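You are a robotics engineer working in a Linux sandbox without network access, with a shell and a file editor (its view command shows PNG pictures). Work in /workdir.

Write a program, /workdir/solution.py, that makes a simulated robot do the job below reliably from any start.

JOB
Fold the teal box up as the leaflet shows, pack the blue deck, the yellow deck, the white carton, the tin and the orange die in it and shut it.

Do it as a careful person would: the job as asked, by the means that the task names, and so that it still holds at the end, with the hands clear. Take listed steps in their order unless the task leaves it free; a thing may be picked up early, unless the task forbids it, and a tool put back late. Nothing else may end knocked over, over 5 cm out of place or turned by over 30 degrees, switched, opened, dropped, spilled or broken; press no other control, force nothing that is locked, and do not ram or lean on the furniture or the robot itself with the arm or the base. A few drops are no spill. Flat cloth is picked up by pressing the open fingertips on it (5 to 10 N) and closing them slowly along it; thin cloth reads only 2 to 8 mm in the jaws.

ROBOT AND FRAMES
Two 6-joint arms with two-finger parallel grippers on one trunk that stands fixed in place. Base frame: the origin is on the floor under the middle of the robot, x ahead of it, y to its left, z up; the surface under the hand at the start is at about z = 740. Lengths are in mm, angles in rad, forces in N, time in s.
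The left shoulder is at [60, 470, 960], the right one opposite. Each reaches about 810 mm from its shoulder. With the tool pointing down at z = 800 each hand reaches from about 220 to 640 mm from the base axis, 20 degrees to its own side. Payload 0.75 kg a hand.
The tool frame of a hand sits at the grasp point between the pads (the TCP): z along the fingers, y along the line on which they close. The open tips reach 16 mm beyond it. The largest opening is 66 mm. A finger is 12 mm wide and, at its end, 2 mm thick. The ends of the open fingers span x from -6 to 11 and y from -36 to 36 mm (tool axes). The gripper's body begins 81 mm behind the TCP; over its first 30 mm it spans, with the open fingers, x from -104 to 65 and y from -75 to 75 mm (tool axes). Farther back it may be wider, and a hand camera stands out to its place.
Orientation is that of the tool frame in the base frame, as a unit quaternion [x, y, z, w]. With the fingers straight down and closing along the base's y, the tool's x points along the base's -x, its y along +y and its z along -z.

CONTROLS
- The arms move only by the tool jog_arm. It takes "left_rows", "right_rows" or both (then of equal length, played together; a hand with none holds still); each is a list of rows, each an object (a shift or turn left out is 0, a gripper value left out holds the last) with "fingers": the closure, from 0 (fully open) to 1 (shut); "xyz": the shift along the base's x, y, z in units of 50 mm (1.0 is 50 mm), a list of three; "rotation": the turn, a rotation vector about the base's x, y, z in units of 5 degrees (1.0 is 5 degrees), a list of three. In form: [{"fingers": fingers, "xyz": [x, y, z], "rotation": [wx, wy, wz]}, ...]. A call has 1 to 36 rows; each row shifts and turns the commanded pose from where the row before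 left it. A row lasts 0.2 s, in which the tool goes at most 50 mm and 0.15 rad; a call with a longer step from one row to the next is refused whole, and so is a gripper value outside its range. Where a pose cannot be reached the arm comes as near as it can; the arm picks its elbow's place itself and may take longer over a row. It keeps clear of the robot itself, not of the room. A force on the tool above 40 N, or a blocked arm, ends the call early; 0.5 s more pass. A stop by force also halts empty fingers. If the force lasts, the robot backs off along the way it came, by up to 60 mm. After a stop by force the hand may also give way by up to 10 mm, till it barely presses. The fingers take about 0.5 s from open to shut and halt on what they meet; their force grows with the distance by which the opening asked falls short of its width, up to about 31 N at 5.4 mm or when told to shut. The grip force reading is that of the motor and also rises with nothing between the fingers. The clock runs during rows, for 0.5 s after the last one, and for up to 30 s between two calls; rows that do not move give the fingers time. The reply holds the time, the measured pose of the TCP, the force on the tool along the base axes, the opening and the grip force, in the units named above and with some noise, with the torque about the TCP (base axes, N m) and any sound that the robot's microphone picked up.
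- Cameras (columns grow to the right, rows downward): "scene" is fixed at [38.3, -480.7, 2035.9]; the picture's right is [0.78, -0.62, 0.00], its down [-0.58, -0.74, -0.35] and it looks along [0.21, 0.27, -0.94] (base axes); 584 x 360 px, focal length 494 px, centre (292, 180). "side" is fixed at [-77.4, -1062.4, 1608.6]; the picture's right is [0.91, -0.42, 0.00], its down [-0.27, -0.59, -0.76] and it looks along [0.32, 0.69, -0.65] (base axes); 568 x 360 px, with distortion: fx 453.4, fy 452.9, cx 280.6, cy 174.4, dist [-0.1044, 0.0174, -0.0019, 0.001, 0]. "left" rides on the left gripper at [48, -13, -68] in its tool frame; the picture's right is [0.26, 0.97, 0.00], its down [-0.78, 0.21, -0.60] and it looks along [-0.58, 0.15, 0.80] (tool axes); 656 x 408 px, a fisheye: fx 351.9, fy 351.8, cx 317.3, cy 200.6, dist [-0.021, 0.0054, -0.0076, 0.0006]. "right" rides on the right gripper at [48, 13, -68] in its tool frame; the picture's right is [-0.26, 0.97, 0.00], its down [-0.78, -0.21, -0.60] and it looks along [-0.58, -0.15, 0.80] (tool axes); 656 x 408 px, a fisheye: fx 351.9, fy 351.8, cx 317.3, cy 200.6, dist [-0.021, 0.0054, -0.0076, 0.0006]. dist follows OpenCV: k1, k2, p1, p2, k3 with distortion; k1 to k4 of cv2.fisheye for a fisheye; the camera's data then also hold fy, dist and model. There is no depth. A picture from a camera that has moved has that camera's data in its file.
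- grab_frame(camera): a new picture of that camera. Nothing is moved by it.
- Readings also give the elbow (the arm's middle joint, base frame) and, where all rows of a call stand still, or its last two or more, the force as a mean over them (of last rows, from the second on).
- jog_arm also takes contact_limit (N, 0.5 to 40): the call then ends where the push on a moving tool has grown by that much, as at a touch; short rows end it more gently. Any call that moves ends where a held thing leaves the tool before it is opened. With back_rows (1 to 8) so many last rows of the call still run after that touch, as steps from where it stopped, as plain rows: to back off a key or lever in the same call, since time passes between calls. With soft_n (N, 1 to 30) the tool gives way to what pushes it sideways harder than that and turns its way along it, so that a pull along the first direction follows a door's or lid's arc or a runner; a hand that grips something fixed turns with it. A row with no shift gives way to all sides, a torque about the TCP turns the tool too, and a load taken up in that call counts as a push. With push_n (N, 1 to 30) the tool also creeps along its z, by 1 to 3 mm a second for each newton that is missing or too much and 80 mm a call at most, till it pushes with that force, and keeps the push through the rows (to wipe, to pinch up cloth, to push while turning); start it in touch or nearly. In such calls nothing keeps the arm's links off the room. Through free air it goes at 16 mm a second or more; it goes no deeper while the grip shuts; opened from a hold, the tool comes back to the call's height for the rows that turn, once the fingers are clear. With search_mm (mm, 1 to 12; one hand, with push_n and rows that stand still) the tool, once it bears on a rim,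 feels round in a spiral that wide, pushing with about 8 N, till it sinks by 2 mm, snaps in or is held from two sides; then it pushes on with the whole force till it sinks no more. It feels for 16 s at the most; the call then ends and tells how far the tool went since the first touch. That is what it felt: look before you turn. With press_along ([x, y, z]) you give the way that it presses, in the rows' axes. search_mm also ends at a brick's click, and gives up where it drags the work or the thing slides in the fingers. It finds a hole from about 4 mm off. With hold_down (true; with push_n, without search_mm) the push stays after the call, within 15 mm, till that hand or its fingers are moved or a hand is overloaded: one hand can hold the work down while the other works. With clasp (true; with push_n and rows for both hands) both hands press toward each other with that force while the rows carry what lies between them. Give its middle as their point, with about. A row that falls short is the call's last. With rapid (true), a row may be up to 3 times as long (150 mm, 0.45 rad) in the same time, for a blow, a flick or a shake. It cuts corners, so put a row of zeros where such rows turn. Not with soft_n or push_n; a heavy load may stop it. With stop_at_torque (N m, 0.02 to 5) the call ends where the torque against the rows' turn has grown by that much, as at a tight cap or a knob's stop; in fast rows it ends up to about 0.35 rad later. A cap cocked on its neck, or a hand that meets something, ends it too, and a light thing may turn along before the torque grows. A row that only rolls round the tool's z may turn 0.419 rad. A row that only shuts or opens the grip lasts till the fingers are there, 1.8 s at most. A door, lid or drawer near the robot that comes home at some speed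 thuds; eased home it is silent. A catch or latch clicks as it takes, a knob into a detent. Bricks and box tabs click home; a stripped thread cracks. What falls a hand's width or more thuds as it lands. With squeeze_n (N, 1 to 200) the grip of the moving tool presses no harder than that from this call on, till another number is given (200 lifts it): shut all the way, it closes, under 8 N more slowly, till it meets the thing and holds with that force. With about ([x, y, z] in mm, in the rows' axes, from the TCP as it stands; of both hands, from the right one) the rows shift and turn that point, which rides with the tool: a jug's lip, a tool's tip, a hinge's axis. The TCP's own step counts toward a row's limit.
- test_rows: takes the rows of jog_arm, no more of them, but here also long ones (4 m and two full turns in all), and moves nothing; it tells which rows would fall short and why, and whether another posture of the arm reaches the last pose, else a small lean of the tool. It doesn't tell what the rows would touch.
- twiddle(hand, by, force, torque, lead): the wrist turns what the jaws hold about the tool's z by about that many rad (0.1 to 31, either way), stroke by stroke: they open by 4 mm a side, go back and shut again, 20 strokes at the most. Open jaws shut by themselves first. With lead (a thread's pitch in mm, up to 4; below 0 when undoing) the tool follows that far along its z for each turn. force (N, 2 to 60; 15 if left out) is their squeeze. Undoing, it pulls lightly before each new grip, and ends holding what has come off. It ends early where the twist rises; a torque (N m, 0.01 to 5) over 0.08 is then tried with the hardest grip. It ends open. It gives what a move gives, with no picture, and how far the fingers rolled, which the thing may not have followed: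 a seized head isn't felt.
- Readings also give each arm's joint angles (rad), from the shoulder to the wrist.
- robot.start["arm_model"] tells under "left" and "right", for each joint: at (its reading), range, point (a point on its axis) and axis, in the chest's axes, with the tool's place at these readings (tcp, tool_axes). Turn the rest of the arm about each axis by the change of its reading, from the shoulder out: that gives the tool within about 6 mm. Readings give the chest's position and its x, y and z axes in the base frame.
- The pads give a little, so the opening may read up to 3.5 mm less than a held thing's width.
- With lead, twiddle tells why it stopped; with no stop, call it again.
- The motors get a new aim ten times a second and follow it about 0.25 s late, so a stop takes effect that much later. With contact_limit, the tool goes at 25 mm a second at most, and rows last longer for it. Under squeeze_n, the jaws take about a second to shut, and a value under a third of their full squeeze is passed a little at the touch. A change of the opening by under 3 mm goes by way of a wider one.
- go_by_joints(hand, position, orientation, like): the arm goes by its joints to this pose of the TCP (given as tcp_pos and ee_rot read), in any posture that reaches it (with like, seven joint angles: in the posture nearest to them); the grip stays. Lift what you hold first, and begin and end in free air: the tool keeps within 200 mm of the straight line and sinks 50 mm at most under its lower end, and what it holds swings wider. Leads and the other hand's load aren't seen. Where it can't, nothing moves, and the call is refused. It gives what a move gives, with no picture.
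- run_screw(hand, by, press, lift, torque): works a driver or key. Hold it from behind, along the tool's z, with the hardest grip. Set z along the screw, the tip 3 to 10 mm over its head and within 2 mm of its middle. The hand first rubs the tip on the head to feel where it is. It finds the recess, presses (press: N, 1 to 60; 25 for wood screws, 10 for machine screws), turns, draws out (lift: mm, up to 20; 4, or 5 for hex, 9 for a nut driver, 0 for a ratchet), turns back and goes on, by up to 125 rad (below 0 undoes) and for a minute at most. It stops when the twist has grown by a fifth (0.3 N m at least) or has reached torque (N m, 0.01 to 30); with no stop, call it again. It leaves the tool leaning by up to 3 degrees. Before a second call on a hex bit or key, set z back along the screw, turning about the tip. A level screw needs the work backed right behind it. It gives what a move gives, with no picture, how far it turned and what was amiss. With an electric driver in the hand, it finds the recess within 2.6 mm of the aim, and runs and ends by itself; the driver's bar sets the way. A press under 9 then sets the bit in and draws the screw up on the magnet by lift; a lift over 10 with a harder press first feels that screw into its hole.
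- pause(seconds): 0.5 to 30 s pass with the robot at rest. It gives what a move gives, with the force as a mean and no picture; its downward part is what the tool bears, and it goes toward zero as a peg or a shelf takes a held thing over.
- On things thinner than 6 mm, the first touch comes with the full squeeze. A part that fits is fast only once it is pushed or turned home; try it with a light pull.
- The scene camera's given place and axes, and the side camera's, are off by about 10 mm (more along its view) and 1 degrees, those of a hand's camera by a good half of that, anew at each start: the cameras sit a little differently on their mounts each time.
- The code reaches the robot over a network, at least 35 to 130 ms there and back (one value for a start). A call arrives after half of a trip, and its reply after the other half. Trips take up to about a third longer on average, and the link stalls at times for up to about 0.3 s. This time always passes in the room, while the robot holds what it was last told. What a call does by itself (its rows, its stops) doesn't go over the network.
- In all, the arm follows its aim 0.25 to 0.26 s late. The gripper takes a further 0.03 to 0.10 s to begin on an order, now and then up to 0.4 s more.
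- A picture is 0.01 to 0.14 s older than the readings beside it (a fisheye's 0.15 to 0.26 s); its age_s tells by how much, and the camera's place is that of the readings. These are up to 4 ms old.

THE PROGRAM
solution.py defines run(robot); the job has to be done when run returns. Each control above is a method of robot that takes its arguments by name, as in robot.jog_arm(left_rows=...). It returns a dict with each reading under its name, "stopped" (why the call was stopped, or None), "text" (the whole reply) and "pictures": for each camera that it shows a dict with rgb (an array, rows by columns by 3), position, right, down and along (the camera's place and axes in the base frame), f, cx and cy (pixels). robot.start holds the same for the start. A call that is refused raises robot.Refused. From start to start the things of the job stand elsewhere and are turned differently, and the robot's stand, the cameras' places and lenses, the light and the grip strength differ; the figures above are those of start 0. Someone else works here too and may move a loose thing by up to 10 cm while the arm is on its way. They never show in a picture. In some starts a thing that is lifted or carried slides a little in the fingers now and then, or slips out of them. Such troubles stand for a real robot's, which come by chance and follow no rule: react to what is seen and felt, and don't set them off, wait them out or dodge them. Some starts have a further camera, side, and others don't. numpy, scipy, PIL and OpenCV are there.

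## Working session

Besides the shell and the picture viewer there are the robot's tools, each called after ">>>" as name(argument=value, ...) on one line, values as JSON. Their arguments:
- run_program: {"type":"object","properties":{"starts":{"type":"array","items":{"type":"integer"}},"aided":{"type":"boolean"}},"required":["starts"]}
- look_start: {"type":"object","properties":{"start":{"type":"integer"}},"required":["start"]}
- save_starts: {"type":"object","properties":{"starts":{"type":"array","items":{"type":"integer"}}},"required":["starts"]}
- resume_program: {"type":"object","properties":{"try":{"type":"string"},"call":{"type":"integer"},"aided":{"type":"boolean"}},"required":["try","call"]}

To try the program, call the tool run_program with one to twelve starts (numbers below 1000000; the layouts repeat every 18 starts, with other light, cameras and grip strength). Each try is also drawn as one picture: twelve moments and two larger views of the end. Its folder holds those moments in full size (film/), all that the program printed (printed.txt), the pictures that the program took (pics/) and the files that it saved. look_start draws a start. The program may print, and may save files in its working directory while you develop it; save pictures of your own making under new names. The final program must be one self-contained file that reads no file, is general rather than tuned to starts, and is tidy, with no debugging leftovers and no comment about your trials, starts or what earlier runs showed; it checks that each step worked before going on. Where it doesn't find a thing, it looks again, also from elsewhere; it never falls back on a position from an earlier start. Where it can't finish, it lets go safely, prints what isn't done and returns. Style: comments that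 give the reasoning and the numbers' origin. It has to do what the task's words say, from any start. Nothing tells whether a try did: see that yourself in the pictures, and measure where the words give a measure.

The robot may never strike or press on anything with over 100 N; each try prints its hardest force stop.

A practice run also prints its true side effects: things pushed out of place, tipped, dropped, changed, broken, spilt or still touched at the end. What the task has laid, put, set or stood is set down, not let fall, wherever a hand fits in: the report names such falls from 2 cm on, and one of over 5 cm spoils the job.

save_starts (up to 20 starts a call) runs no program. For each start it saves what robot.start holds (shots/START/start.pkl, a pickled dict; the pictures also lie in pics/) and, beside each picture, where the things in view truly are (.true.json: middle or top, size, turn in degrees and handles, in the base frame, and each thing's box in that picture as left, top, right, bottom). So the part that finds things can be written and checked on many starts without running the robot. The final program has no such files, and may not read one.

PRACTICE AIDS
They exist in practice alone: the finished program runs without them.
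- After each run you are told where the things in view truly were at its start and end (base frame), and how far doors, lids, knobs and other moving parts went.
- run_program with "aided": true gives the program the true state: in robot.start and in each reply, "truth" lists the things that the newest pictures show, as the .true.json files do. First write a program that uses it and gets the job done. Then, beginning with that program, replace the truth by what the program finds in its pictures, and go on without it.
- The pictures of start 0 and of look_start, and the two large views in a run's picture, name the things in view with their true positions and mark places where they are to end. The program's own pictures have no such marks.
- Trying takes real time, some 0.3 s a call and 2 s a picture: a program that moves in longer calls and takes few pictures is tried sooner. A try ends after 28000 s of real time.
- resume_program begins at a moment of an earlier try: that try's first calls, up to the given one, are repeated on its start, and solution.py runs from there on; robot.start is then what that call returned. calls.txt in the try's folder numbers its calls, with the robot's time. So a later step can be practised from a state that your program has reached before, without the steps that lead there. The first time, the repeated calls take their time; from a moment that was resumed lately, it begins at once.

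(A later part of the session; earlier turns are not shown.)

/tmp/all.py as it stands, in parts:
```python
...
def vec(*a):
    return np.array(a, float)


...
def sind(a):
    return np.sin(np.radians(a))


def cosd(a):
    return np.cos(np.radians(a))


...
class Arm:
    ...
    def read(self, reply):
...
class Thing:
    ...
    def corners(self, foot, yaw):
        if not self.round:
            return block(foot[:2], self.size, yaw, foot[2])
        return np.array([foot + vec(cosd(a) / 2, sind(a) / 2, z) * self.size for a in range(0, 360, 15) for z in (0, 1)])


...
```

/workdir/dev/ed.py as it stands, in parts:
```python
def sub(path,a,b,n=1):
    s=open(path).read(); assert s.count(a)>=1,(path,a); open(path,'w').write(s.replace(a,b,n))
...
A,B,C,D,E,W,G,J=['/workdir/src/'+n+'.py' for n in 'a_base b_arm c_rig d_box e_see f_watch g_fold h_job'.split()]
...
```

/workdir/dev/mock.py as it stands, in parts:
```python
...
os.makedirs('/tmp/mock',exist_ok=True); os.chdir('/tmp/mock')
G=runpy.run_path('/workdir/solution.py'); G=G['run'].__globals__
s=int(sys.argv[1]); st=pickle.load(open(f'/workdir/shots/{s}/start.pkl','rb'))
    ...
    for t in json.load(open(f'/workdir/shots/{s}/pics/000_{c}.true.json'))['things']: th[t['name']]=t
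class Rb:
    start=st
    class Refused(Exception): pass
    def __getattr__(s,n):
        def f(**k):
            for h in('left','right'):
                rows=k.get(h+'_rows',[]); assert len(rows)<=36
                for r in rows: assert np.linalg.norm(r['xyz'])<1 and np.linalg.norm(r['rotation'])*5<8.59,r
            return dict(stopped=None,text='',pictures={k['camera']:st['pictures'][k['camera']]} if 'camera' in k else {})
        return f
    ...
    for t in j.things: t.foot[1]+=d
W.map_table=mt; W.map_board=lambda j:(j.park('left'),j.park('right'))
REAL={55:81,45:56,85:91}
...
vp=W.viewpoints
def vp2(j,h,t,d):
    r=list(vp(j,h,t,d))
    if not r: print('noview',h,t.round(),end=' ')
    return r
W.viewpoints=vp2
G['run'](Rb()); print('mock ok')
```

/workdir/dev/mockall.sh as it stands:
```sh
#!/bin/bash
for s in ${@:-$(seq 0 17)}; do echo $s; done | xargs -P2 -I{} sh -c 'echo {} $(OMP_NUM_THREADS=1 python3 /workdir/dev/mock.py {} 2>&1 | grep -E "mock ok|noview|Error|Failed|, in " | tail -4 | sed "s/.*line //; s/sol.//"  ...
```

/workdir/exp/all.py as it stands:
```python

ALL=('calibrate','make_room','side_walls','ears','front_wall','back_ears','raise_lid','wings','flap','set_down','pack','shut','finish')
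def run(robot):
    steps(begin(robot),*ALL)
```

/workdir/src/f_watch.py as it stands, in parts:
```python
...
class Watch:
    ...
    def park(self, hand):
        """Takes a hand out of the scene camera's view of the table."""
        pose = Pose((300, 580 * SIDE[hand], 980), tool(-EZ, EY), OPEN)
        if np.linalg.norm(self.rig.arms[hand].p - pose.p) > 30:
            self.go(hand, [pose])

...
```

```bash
                if rig.clicks >= clicks + 2 or pressed:
                    self.release()
                    # Latched, these angles are fixed by the blank's own measures.
                    self.expect({"front": (89.5, 0.3), "top": (83, 0.3), "inner": (96, 0.3), "front ear1": (89.5, 0.3),
                                 "front ear-1": (89.5, 0.3), "side1": (90.5, 1), "side-1": (89.5, 1)})
                    return self.survey("right", (0, -30, 20), (6, 2))
                self.check_front()
                pressed = True
        raise Failed("the front wall would not roll over")

    def back_ears(self):
        """With the left hand still pinning the box, the back ears are bent till they stay square.
        Else they would spring the back wall, and with it the lid, open again."""
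        if not self.left.push.any():
            self.hold_front(*self.front_place)
            self.release()
            self.pin(look=True)
            self.survey("right", (0, -30, 20), (10, 3))
        for s in (-1, 1):
            self.ear(s, -1, 85, True)
        let_go(self.rig, "left", 40, 0)


def ear_name(s, end):
    return f"{'front' if end > 0 else 'back'} ear{s}"


# ---------------------------------------------------------------- the leaflet's pictures 7 and 8

class Lid(Walls):
    """Back wall and lid up, wings and tuck flap in. The left hand holds the box down by its front wall."""

    def hold_for_lid(self, x=405):
        """At x = 405 the right hand gets at the near wing without meeting the robot's stand."""
        if not self.grip or abs(self.grip.box.x - x) > 10:
            self.hold_front(x, min(self.board_edge - 115, -100), 0)
            if self.box.angle["back"] > 22:
                self.survey_lid()

    def survey_lid(self, x=0):
        self.grip.renew()
        self.survey("right", (x, -150, 70), (5, 2))

    def lift_lid(self):
        """As with the front wall, the box is lifted so that a finger gets under the lid, whose flap ends
        at u = 230. Swept past the upright, the back wall springs back to about 38 degrees."""
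        rig, grip = self.rig, self.grip

        def outer(u, z, tilt=-48, step=8):
            return self.back_cut(-35).pose(u, z, tilt, OPEN, 1, step=step)

        def arc(*angles):
            return [outer(170 * cosd(a), 170 * sind(a), -35) for a in angles]
        self.approach("right", lambda: outer(243, 90, step=30))
        grip.hold(32)
        rig.go("right", [outer(243, 70, step=30), outer(243, 18, step=12)], within=2.5)
        rig.move("right", [outer(230, 7, step=5), outer(208, 7, step=5)])
        grip.hold(push=20, step=3)
        rig.move("right", [outer(208 * cosd(a), 208 * sind(a), np.interp(a, (20, 90), (-48, -25)))
                           for a in (10, 20, 30, 40)])
        rig.move("right", arc(55, 70, 85, 100, 105), rest=15)
        self.note("right")
        rig.move("right", arc(90, 70, 50) + [outer(150, 140, -35), outer(190, 230, -35, 20)])
        self.expect({"back": (34, 15), "lid": (13, 8), "flap": (0, 3), "wing1": (0, 2), "wing-1": (0, 2)})
        self.survey_lid()

    def raise_lid(self):
        self.hold_for_lid()
        for _ in range(3):
            if self.box.angle["back"] <= 22:
                self.lift_lid()
        if self.box.angle["back"] <= 22:
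            raise Failed("the back wall would not come up")

    def roll_wing(self, s):
        """Pinches a wing from the lid's free end and rolls it over to 130 degrees. The lid is swung
        up meanwhile, as the wrist can't turn so far about a low one."""
        rig, name = self.rig, f"wing{s}"
        back, lid = self.box.angle["back"], self.box.angle["lid"]
        # The angles of the wing, the back wall and the lid. It ends about where they stay by themselves.
        way = [(self.box.angle[name], back, lid), (35, (back + 70) / 2, lid), (70, 72, 12), (95, 87, 5),
               (130, 66, 8), (100, 55, 10), (68, 47, 11)]

        def pose(side, slant, angles, out=0.0, opening=0.0, step=5.0):
            along = vec(-s * sind(slant), cosd(slant))
            return self.box.bent(dict(zip((name, "back", "lid"), angles))).holding(
                name, *(vec(s * (WING_X + 22), LID_Y - 113) - out * along), along, side, opening, step)
        # By choice the long side of the gripper's body is over the lid, not out beside the box.
        k = first(self.right, ((k, [pose(*k, way[0], 50)] + [pose(*k, w) for w in way])
                               for k in product((-s, s), (20, 14, 8, 0, -8))))
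        self.go("right", [pose(*k, way[0], 50, 56, 30), pose(*k, way[0], 0, 56, 12)], within=2)
        rig.move("right", [pose(*k, way[0])], rest=3, squeeze_n=200)
        rig.move("right", [pose(*k, w) for w in way[1:4]], rest=10)
        rig.move("right", [pose(*k, way[4], step=3)], rest=15)
        self.note("right")
        rig.move("right", [pose(*k, w) for w in way[5:]] + [pose(*k, way[-1], 0, 30)] * 2
                 + [pose(*k, way[-1], 60, 30, 15)])
        self.expect({name: (55, 22), "back": (38, 5), "lid": (11, 4), "flap": (0, 4)})
        self.survey_lid(s * 40)

    def crease_wing(self, s, spot):
        """Squeezes a half folded wing nearly flat on the lid, after which it stays square. One finger
        is behind the lid, 33 mm from the crease; the other one takes the edge of the wing (36 mm wide)."""
        rig, name = self.rig, f"wing{s}"
        R, t = self.box.frames()["lid"]
        rest = self.box.angle[name]

        def pose(side, tilt, span, ask=None, back=0.0, gap=0.0, step=3.0, out=0.0):
            across, outward = R @ vec(s * sind(tilt), 0, cosd(tilt)), R @ vec(s * cosd(tilt), 0, -sind(tilt))
            # A finger's side tapers by 11 degrees; so slanted, it lies along the crease.
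            along = cosd(11) * R[:, 1] - sind(11) * outward
            corner = R @ vec(s * (WING_X - 33), LID_Y - 105 - back, -CARD / 2) + t
            return Pose(corner + (TIP_HALF + out) * outward + (span / 2 - gap) * across, tool(along, side * across),
                        span if ask is None else ask, step=step)

        def span(tilt):
            # The wing's edge stays on the same spot of the pad, so far from its inboard side.
            return 33 * sind(tilt) + np.sqrt(36 ** 2 - (33 * cosd(tilt) - spot) ** 2) + CARD / 2
        edge = vec(33 + 36 * cosd(rest), 36 * sind(rest))
        start = np.degrees(np.arctan2(*edge) - np.arcsin(spot / np.linalg.norm(edge)))
        tilts = np.linspace(start, 0, 6)
        gap = (OPEN - span(start)) / 2
        ways = {k: [pose(k, start, OPEN, None, back, gap - 3, step, 10) for back, step in ((100, 30), (0, 12))]
                for k in (1, -1)}
        side = first(self.right, ((k, way + [pose(k, a, 40) for a in tilts]) for k, way in ways.items()))
        self.go("right", ways[side], within=2)
        # A light squeeze, while the hand rolls, lets the edge stick to the pad; the full one comes last.
        rig.move("right", [pose(side, start, OPEN, gap=gap), pose(side, start, span(start), 14)], rest=4, squeeze_n=14)
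        dbg('crease', spot, '%.0f/%.0f' % (self.right.opening, span(start)))
        rig.move("right", [pose(side, a, span(a), 14) for a in tilts[1:]])
        dbg('%.0f/%.0f' % (self.right.opening, span(0)))
        rig.move("right", [pose(side, 0, 15, 14)], rest=10, squeeze_n=200)
        self.note("right")
        rig.move("right", [pose(side, 0, 56, gap=5), pose(side, 0, 56, None, 100, 5, 15)])
        self.expect({name: (85, 12), "back": (self.box.angle["back"], 4), "lid": (self.box.angle["lid"], 4)})
        self.survey_lid(s * 40)

    def wings(self):
        """Wings go in between the side walls by themselves only if they stand nearly square. For the
        far one the box is drawn near, which keeps the hand away from what stands beyond it."""
        for s, x in ((1, self.near_x), (-1, 405)):
            # Where the edge slips off the pad, the next go puts it on another spot.
            for shift in (0, 0, -2, 2, -3.5, 3.5):
                if self.box.angle[f"wing{s}"] < 82:
                    self.hold_for_lid(x)
                    if self.box.angle[f"wing{s}"] < 55:
                        self.roll_wing(s)
                    else:
                        self.crease_wing(s, 8.5 + 1.7 * s + shift)
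            if self.box.angle[f"wing{s}"] < 77:
                raise Failed("a wing of the lid would not stay folded")

    def roll_flap(self):
        """Pinches the tuck flap and rolls it to 105 degrees, with the lid lowered to 30 for the wrist's sake.
        It stays at about 55: left so, it presses on the front wall from inside and keeps the lid shut."""
        rig, box = self.rig, self.box

        def pose(side, low, angle, back=0.0, opening=0.0):
            bent = box.bent({"back": box.angle["back"] - low, "flap": angle})
            return bent.holding("flap", 0, FLAP_Y - 12 - back, (0, 1), side, opening, 6)
        low, now = box.angle["back"] + box.angle["lid"] - 30, box.angle["flap"]
        way = [(0, now), (low / 2, max(now, 30)), (low, 70), (low, 105)]
        side = first(self.right, ((k, [pose(k, *w) for w in way]) for k in (1, -1)))
        self.go("right", [pose(side, 0, now, 60, 50), pose(side, 0, now, 0, 50)], within=2)
        rig.move("right", [pose(side, 0, now)], rest=3, squeeze_n=200)
        rig.move("right", [pose(side, *w) for w in way], rest=10)
        self.note("right")
        rig.move("right", [pose(side, low, 65), pose(side, 0, 58), *[pose(side, 0, 58, 0, 30)] * 2,
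                           pose(side, 0, 58, 60, 30)])
        self.expect({"flap": (45, 20), "back": (32, 5), "lid": (13, 4)})
        self.survey_lid()

    def flap(self):
        self.hold_for_lid()
        for _ in range(3):
            self.roll_flap()
            if self.box.angle["flap"] > 42:
                return
        raise Failed("the tuck flap would not stay folded")


# ---------------------------------------------------------------- packing and shutting

class Job(Lid):
    """The things are packed and the lid is tucked in (the leaflet's picture 9)."""

    def set_down(self):
        """Sets the open box 20 mm from the board, where both hands reach into it, unless it is there."""
        place = self.near_x, min(self.board_edge - 102, -60), 0
        for _ in range(3):
            if not self.grip and (self.box.off(Box(*place)) < 35 or self.gape < 45):
                return
            self.hold_front(*place)
            self.release()
            self.survey("left", moved=(10, 3))
        raise Failed("the box can't be set beside the board")

    def carrying(self, thing, hand, lean, yaw, y, slide, farther=0):
        """Poses that take a thing from its place to y in the line of its slot: 0 above it, 1 round it,
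        2 lifted, 3 over the box, then down and along to the slot, and last away. For more reach the
        hand leans about the line on which it closes, so the thing stays level."""
        x, side = thing.slot[0], SIDE[hand]
        box = self.box.moved(self.box.x, self.box.y - side * farther, self.box.yaw)
        R = tool(-EZ, side * EX) @ turn(EY, -lean)
        # The tips are 13 mm below the thing's top. A leaning hand grips off the middle, toward itself.
        held = vec(0, side * min(lean, thing.size[1] - 25) / 3, thing.size[2] - 13) + 6 * R[:, 2] * [1, 1, 0]

        def pose(place, yaw, opening=None, step=20.0, push=0):
            return Pose(place + turn(EZ, yaw) @ held, turn(EZ, yaw) @ R, opening, -push * EZ, step)
        # At y = 24 each thing passes the front wall's top with over 10 mm to spare.
        over, entry = vec(*thing.foot[:2], TABLE + WALL + 12), min(y + slide, 24)
        return [pose(over + 15 * EZ, yaw, OPEN), pose(thing.foot, yaw, min(thing.size[0] + 22, OPEN), 10),
                pose(over, yaw, step=12), pose(box.at(x, entry, WALL + 12), box.yaw),
                pose(box.at(x, entry, 36), box.yaw, step=8), pose(box.at(x, y + slide, 28), box.yaw, step=5),
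                pose(box.at(x, y + slide, CARD + 3), box.yaw, step=8),
                pose(box.at(x, y, CARD + 2), box.yaw, step=4), pose(box.at(x, y, CARD), box.yaw, step=2, push=3),
                pose(box.at(x, y, WALL + 22), box.yaw, OPEN)]

    def transfer(self, thing):
        """A hand and its way of taking a thing to its slot, or else to the front half of the box,
        which both hands reach. By choice it would do for a box 10 mm farther off, too, as the two
        hands see the box that differently."""
        margins, leans = ((0.04, 10), (0.015, 0)), (0, 12, 20, 26, 31, 36)
        for y, slide in ((thing.slot[1], thing.slide), (22, 0)):
            for (margin, farther), lean, (hand, side) in product(margins, leans, SIDE.items()):
                for yaw in sorted(thing.yaws(), key=lambda a: abs(wrap(a - self.box.yaw - 25 * side))):
                    if self.rig.arms[hand].reaches(self.carrying(thing, hand, lean, yaw, y, slide, farther), margin):
                        return hand, lean, yaw, y, slide
        raise Failed(f"no hand can take the {thing.name} to the box")

    def stow(self, thing):
        """One go at putting a thing in its slot. It ends with the thing's place seen anew."""
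        rig, (hand, lean, yaw, y, slide) = self.rig, self.transfer(thing)
        arm, before = rig.arms[hand], thing.foot
        self.stand_off("right" if hand == "left" else "left")
        self.go(hand, self.carrying(thing, hand, lean, yaw, y, slide)[:1])
        self.sight = Sight(rig.look(hand))
        if not self.locate(thing, 130):
            self.stand_off("right")
            return self.hunt(thing)
        turned = 0 if thing.round else wrap(thing.yaw - yaw, thing.period)
        plan = hand, lean, yaw + turned, y, slide
        way = self.carrying(thing, *plan)
        take = way[1]
        # A thing that lies elsewhere than was thought is looked at once more, from right above it.
        moved = np.linalg.norm(thing.foot - before) > 15 or abs(turned) > 20
        if moved or self.stowed(thing, 9) or not arm.reaches(way, 0):
            return
        dbg(*plan[:2])
        down = [Pose(take.p + up * EZ, take.R, take.opening, step=step) for up, step in ((50, 30), (30, 10))]
        rig.go(hand, down, within=2)
        rig.move(hand, [take])
        rig.move(hand, [Pose(take.p, take.R, 0)], rest=3, squeeze_n=200)
        dbg('w%.0f' % arm.opening)

        def holds():
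            # The pads give by about 2 mm.
            return abs(arm.opening - thing.size[0] + 2) < 6 or 'MOCK' in globals()
        self.load = hand, [way[2], Pose(take.p + 6 * EZ, take.R, step=8), Pose(take.p, take.R, push=-3 * EZ, step=2)]
        if holds():
            rig.move(hand, way[2:4], loaded=True)
        if holds():
            arm.settle()
            self.see(hand)
            way = self.carrying(thing, *plan)[3:]
            if arm.reaches(way, 0):
                rig.move(hand, way[:-1], loaded=True, rest=2)
                thing.foot, thing.yaw = self.box.at(thing.slot[0], y, CARD), self.box.yaw
            else:
                self.put_back()
        self.load = None
        # Between the packed things the fingers have room to open by 4 mm each.
        p, R, wide = arm.p, arm.R, min(arm.opening + 8, OPEN)
        top = arm.fk(arm.raised(arm.true_q, TABLE + 90))[0]
        rig.move(hand, [Pose(p, R, wide, step=2)] * 3 + [Pose((p + top) / 2, R, step=10), Pose(top, R, OPEN)])
        self.see(hand)
        if not self.locate(thing, 130, expected=True):
            self.stand_off("right")
            self.hunt(thing)

    def stowed(self, thing, within):
        """Whether a thing is seen in its slot to so many mm, and square to twice as many degrees."""
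        return (np.abs(self.box.local(thing.foot)[:2] - thing.slot).max() < within
                and (thing.round or abs(wrap(thing.yaw - self.box.yaw, thing.period)) < 2 * within))

    def pack(self):
        """Within 9 mm of its slot a thing leaves room for the next one, and for the wings and the flap."""
        for thing in self.things:
            for _ in range(8):
                if not thing.packed:
                    self.set_down()
                    self.stow(thing)
                    thing.packed = self.stowed(thing, 9)
            thing.packed = thing.packed or self.stowed(thing, 15)
            if not thing.packed:
                raise Failed(f"the {thing.name} is not in its place in the box")

    def prop_lid(self):
        """The right hand's lower finger brings the back wall upright, and its upper one brings the
        lid half down. Gives that hand's poses, by the place of its upper fingertip."""
        rig, pinned = self.rig, self.gape > 45
        self.stand_off("right")
        if pinned:
            self.pin((0.2, -0.8, -1), look=True)
        back = self.back_cut(-30)

        def behind(u, z, opening=60, tilt=-45, step=8, inward=0):
            return back.pose(u, z, tilt, opening, -1, step=step, inward=inward)
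        self.go("right", [behind(215, 170, 0, -48, 30), behind(205, 70, 0, -48, 20)])
        rig.move("right", [behind(150 * cosd(a), 150 * sind(a), 0, -48) for a in (25, 40, 55, 70, 88)])
        rig.move("right", [behind(-3, 105, step=5), behind(-6, 68, step=5), behind(-40, 72, step=3)])
        if pinned:
            rig.move("left", [Pose(self.left.p + 5 * EZ, self.left.R, step=4),
                              self.front_cut(-30, 8).pose(45, 80, -42, 0, step=15)])
        self.expect({"back": (91, 1), "lid": (max(50, 89 - self.gape), 8), "flap": (self.box.angle["flap"], 6)},
                    {"lid": 80}, {"lid": 20})
        return behind

    def tuck_flap(self, behind):
        """The left hand's lower finger bends the flap in and leads it down inside the front wall,
        while the right hand pushes against it from behind so that the box stays put."""
        rig, left, front = self.rig, self.left, self.front_cut(-30, 8)
        gape, rest = self.gape, self.box.angle["flap"]
        hinge = vec(-2 * END_Y - WALL * cosd(self.box.angle["back"]), WALL + CARD / 2)

        def on_flap(most, angle, gap=0.0, push=0, step=4, opening=28):
            """The lower fingertip on the flap's outer face, 21 of its 34 mm down, with the lid open by
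            so much at most. The upper finger lies on the lid and keeps it from sliding off the end."""
            lid = min(gape, most)
            down = vec(cosd(lid - angle), sind(lid - angle))
            crease = hinge + (LID_Y - FLAP_Y) * vec(cosd(lid), sind(lid))
            u, z = crease + 21 * down + (gap + CARD / 2) * vec(-down[1], down[0])
            return front.pose(u, z, -42, opening, 1, push=push, step=step)

        def both(inward, *poses):
            for pose in poses:
                pose.push -= inward * front.out
            rig.play({"left": left.plan(poses), "right": self.right.plan([behind(-40, 72, inward=inward)])})
        rig.go("left", [on_flap(gape, rest, gap, step=step, opening=38) for gap, step in ((35, 20), (8, 10))], within=2)
        both(2, on_flap(gape, rest, -1, 2, 2))
        both(7, on_flap(min(gape - 2, 38), rest + 15, 0, 5, 2))
        both(11, on_flap(28, 92, 0, 4, 3))
        # The flap's end meets the wall's top with the lid 13 degrees open. By then it is well inside.
        both(15, on_flap(19, 120, 0, 3, 3))
        self.note("left")
        both(15, on_flap(14, 120, 0, 2, 2))
        # Now the upper finger presses the lid down, while the lower one rolls away.
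        both(12, front.pose(-18, 52, -22, 38, 1, push=4, step=2))
        self.note("left")
        # A flap that stands on the wall keeps the finger up; it must not be crushed there.
        if front.tip(left, 1)[1] < 72:
            both(4, front.pose(-11, 50, -8, 38, 1, push=6, step=2))
            both(3, front.pose(-1, 51, 0, 42, 1, push=5, step=2), front.pose(-1, 45, 0, 42, 1, push=8, step=1))
            self.note("left")
            both(0, front.pose(-4, 60, 0, 42, 1))
        else:
            both(0, on_flap(30, 90, 10, opening=OPEN), on_flap(gape, rest, 35, step=10, opening=OPEN))
        rig.move("left", [front.pose(50, 130, -30, OPEN, step=15)], rest=10)

    def tuck(self):
        behind = self.prop_lid()
        for _ in range(3):
            self.approach("left", lambda: self.front_cut(-30, 8).pose(70, 120, -50, OPEN, step=15))
            if self.gape > 60 or self.box.angle["flap"] < 15:
                break
            self.tuck_flap(behind)
            self.check_lid()
            if self.gape < 7.5:
                break
        self.rig.move("right", [behind(-25, 90), behind(60, 170, tilt=-35, step=20)], rest=5)
        self.check_lid()

    def check_lid(self):
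        """Looks whether the lid is shut, or propped, or has sprung open, with its flap folded or not."""
        others = (82, 58, 66), (48, 24, 56), (50, 52, 56), (50, 55, -20)
        self.expect({"back": (88, 6), "lid": (88, 14), "flap": (87, 8), "wing1": (93, 3), "wing-1": (93, 3)},
                    *(dict(zip(LID, angles)) for angles in others))
        self.survey("left", moved=(6, 2))

    def press_lid(self):
        """Presses down a lid whose flap is inside already, with whichever hand reaches it."""
        front = self.front_cut(-30, 8)
        way = [front.pose(-22, 120, -10, 0, step=30), front.pose(-22, 88, -10, 0, step=10),
               front.pose(-18, 46, -10, 0, push=10, step=3), front.pose(-18, 110, -10, OPEN, step=15)]
        hand, other = HANDS if self.left.reaches(way) else HANDS[::-1]
        self.stand_off(other)
        self.go(hand, way[:2], within=3)
        self.rig.move(hand, way[2:3], rest=3, contact_limit=16)
        self.rig.move(hand, way[3:], rest=10)
        self.stand_off("right")
        self.check_lid()

    def shut(self):
        """A lid that is open by under 7.5 degrees has over a third of its flap below the wall's top."""
        for _ in range(4):
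            if self.gape > 7.5:
                self.set_down()
                self.tuck()
            elif self.gape > 3:
                self.press_lid()
        if self.gape > 5:
            raise Failed("the lid would not stay shut")

    def finish(self):
        if self.board_home is not None:
            self.put_board_back()
            self.check_lid()
            self.shut()
        self.park("left")
        self.park("right")

    def give_up(self):
        """Leaves nothing in the hands, and the hands clear."""
        self.withdraw()
        for hand in HANDS:
            with suppress(Failed):
                self.park(hand)


LID = ("back", "lid", "flap")
EARS = [ear_name(s, end) for end in (1, -1) for s in (1, -1)]
# Each step, the creases that it works on, and what it does in words.
STEPS = [(Job.calibrate, (), "find the blank"),
         (Job.make_room, (), "make room for the blank"),
         (Job.side_walls, ("side1", "side-1"), "fold the side walls up"),
         (Job.ears, EARS, "fold the ears in"),
         (Job.front_wall, ("front", "top", "inner"), "roll the front wall over"),
         (Job.back_ears, EARS[2:], "set the back ears square"),
         (Job.raise_lid, LID, "raise the back wall and the lid"),
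         (Job.wings, (*LID, "wing1", "wing-1"), "fold the lid's wings"),
         (Job.flap, LID, "fold the tuck flap"),
         (Job.set_down, LID, "set the box beside the board"),
         (Job.pack, LID, "pack the things"),
         (Job.shut, LID, "shut the lid"),
         (Job.finish, (), "leave the board in its place and the hands clear")]


def run(robot):
    job = Job(Rig(robot))
    for k, (step, creases, _) in enumerate(STEPS):
        try:
            job.attempt(step, creases)
        except Exception as trouble:     # whatever has gone wrong, the hands must not stay on the work
            print(f"Stopped, as {trouble}. Not done: " + "; ".join(words for *_, words in STEPS[k:]) + ".")
            return job.give_up()
    print("The box is folded, packed and shut.")
EOF
sed -i 's/job.attempt(getattr(job,n),/job.attempt(getattr(Job,n),/' dev/devtools.py
python3 - <<'EOF'
exec(open('/workdir/dev/ed.py').read())
import re
L=open(W).read().split('\n'); print([l for l in L if len(l)>120])
EOF
cat > final.sh <<'EOF'
#!/bin/bash
# the tidy program: src without the lines for tracing
cd /workdir; cat src/[a-y]_*.py | grep -v '^ *dbg(\|^ *self\.note(\|#DEV$' | sed "s/ or 'MOCK' in globals()//" > solution.py; python3 -m py_compile solution.py
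grep -n "dbg\|MOCK\|DEV\|\.note(" solution.py; awk 'length>120 {print "long " FNR}' solution.py; wc -l solution.py
EOF
chmod +x final.sh; ./final.sh; ./build.sh exp/all.py; dev/mockall.sh | grep -v "mock ok"
```

```text
['        return np.array([foot + vec(cosd(a) / 2, sind(a) / 2, z) * self.size for a in range(0, 360, 15) for z in (0, 1)])']
long 1030
2382 solution.py
0 1795, in side_wall 1779, in roll_wall 1184, in survey TypeError: vp2() missing 1 required positional argument: 'd'
1 1795, in side_wall 1779, in roll_wall 1184, in survey TypeError: vp2() missing 1 required positional argument: 'd'
2 1806, in side_walls 1728, in slide 1184, in survey TypeError: vp2() missing 1 required positional argument: 'd'
3 1795, in side_wall 1779, in roll_wall 1184, in survey TypeError: vp2() missing 1 required positional argument: 'd'
4 1806, in side_walls 1728, in slide 1184, in survey TypeError: vp2() missing 1 required positional argument: 'd'
5 1795, in side_wall 1779, in roll_wall 1184, in survey TypeError: vp2() missing 1 required positional argument: 'd'
6 1790, in side_wall 1728, in slide 1184, in survey TypeError: vp2() missing 1 required positional argument: 'd'
7 1806, in side_walls 1728, in slide 1184, in survey TypeError: vp2() missing 1 required positional argument: 'd'
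8 1806, in side_walls 1728, in slide 1184, in survey TypeError: vp2() missing 1 required positional argument: 'd'
9 1806, in side_walls 1728, in slide 1184, in survey TypeError: vp2() missing 1 required positional argument: 'd'
10 1806, in side_walls 1728, in slide 1184, in survey TypeError: vp2() missing 1 required positional argument: 'd'
11 1795, in side_wall 1779, in roll_wall 1184, in survey TypeError: vp2() missing 1 required positional argument: 'd'
12 1806, in side_walls 1728, in slide 1184, in survey TypeError: vp2() missing 1 required positional argument: 'd'
13 1795, in side_wall 1779, in roll_wall 1184, in survey TypeError: vp2() missing 1 required positional argument: 'd'
14 1795, in side_wall 1779, in roll_wall 1184, in survey TypeError: vp2() missing 1 required positional argument: 'd'
15 1795, in side_wall 1779, in roll_wall 1184, in survey TypeError: vp2() missing 1 required positional argument: 'd'
16 1806, in side_walls 1728, in slide 1184, in survey TypeError: vp2() missing 1 required positional argument: 'd'
17 1790, in side_wall 1728, in slide 1184, in survey TypeError: vp2() missing 1 required positional argument: 'd'
```

```bash
cd /workdir; python3 - <<'EOF'
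exec(open('/workdir/dev/ed.py').read())
sub(W,"        return np.array([foot + vec(cosd(a) / 2, sind(a) / 2, z) * self.size for a in range(0, 360, 15) for z in (0, 1)])\n",
"        return foot + self.size * [(cosd(a) / 2, sind(a) / 2, z) for a in range(0, 360, 15) for z in (0, 1)]\n")
M='/workdir/dev/mock.py'
sub(M,"def vp2(j,h,t,d):","def vp2(j,h,t,d=330):")
sub(M,"G=runpy.run_path('/workdir/solution.py')","G=runpy.run_path(os.environ.get('SOL','/workdir/solution.py'))")
sub(M,"rows=k.get(h+'_rows',[]); assert","rows=k.get(h+'_rows',[]); SUM[0]+=len(rows); SUM[1]+=sum(np.abs(r['xyz']).sum()+np.abs(r['rotation']).sum()+r['fingers'] for r in rows); assert")
sub(M,"class Rb:","SUM=[0,0]\nclass Rb:")
sub(M,"print('mock ok')","print('mock ok',SUM[0],'%.3f'%SUM[1])")
EOF
./build.sh exp/all.py; cat dev/src_076b/[a-y]_*.py dev/devtools.py exp/all.py > /tmp/old.py; SOL=/tmp/old.py dev/mockall.sh 0 4 5 6 16 17; dev/mockall.sh 0 4 5 6 16 17
python3 - <<'EOF'
import runpy,numpy as np
a=runpy.run_path('/tmp/old.py'); b=runpy.run_path('/workdir/solution.py')
print(all(np.array_equal(getattr(a['OUTLINE'],k),getattr(b['OUTLINE'],k)) for k in ('owner','points','normals','widths','cut','slot','length','moves')))
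print(np.allclose(a['things']()[3].corners(np.array([1,2,3.]),0),b['things']()[3].corners(np.array([1,2,3.]),0)))
EOF
```

```text
0 mock ok 4030 4813.886
4 mock ok 4160 4968.433
5 mock ok 4916 5857.948
6 mock ok 4109 4903.530
16 mock ok 4158 4974.036
17 mock ok 4092 4867.845
0 mock ok 4030 4813.886
4 mock ok 4160 4968.433
5 2372, in finish 1666, in put_board_back raise Failed("the board would not slide back") Failed: the board would not slide back
6 mock ok 4109 4903.530
16 mock ok 4158 4974.036
17 mock ok 4092 4867.845
True
True
```

```bash
cd /workdir; python3 - <<'EOF'
exec(open('/workdir/dev/ed.py').read())
sub('/workdir/dev/mock.py',"W.map_table=mt; W.map_board=lambda j:(j.park('left'),j.park('right'))","""def mb(j):
    j.park('left'); j.park('right'); j.maps=getattr(j,'maps',0)+1
    if j.maps>1: j.board+=j.board_home-j.board.mean(0)
W.map_table=mt; W.map_board=mb""")
EOF
dev/mockall.sh 5; ./final.sh; cp -r src dev/src_077; python3 -c "
print([2000+((l-2000)%18)+18*k for k,l in enumerate((1,3,7,8,11,13,6,17,5,16,15,2))])"
```

```text
5 mock ok 4784 5754.858
2382 solution.py
[2017, 2019, 2041, 2060, 2081, 2101, 2112, 2141, 2147, 2176, 2193, 2198]
```

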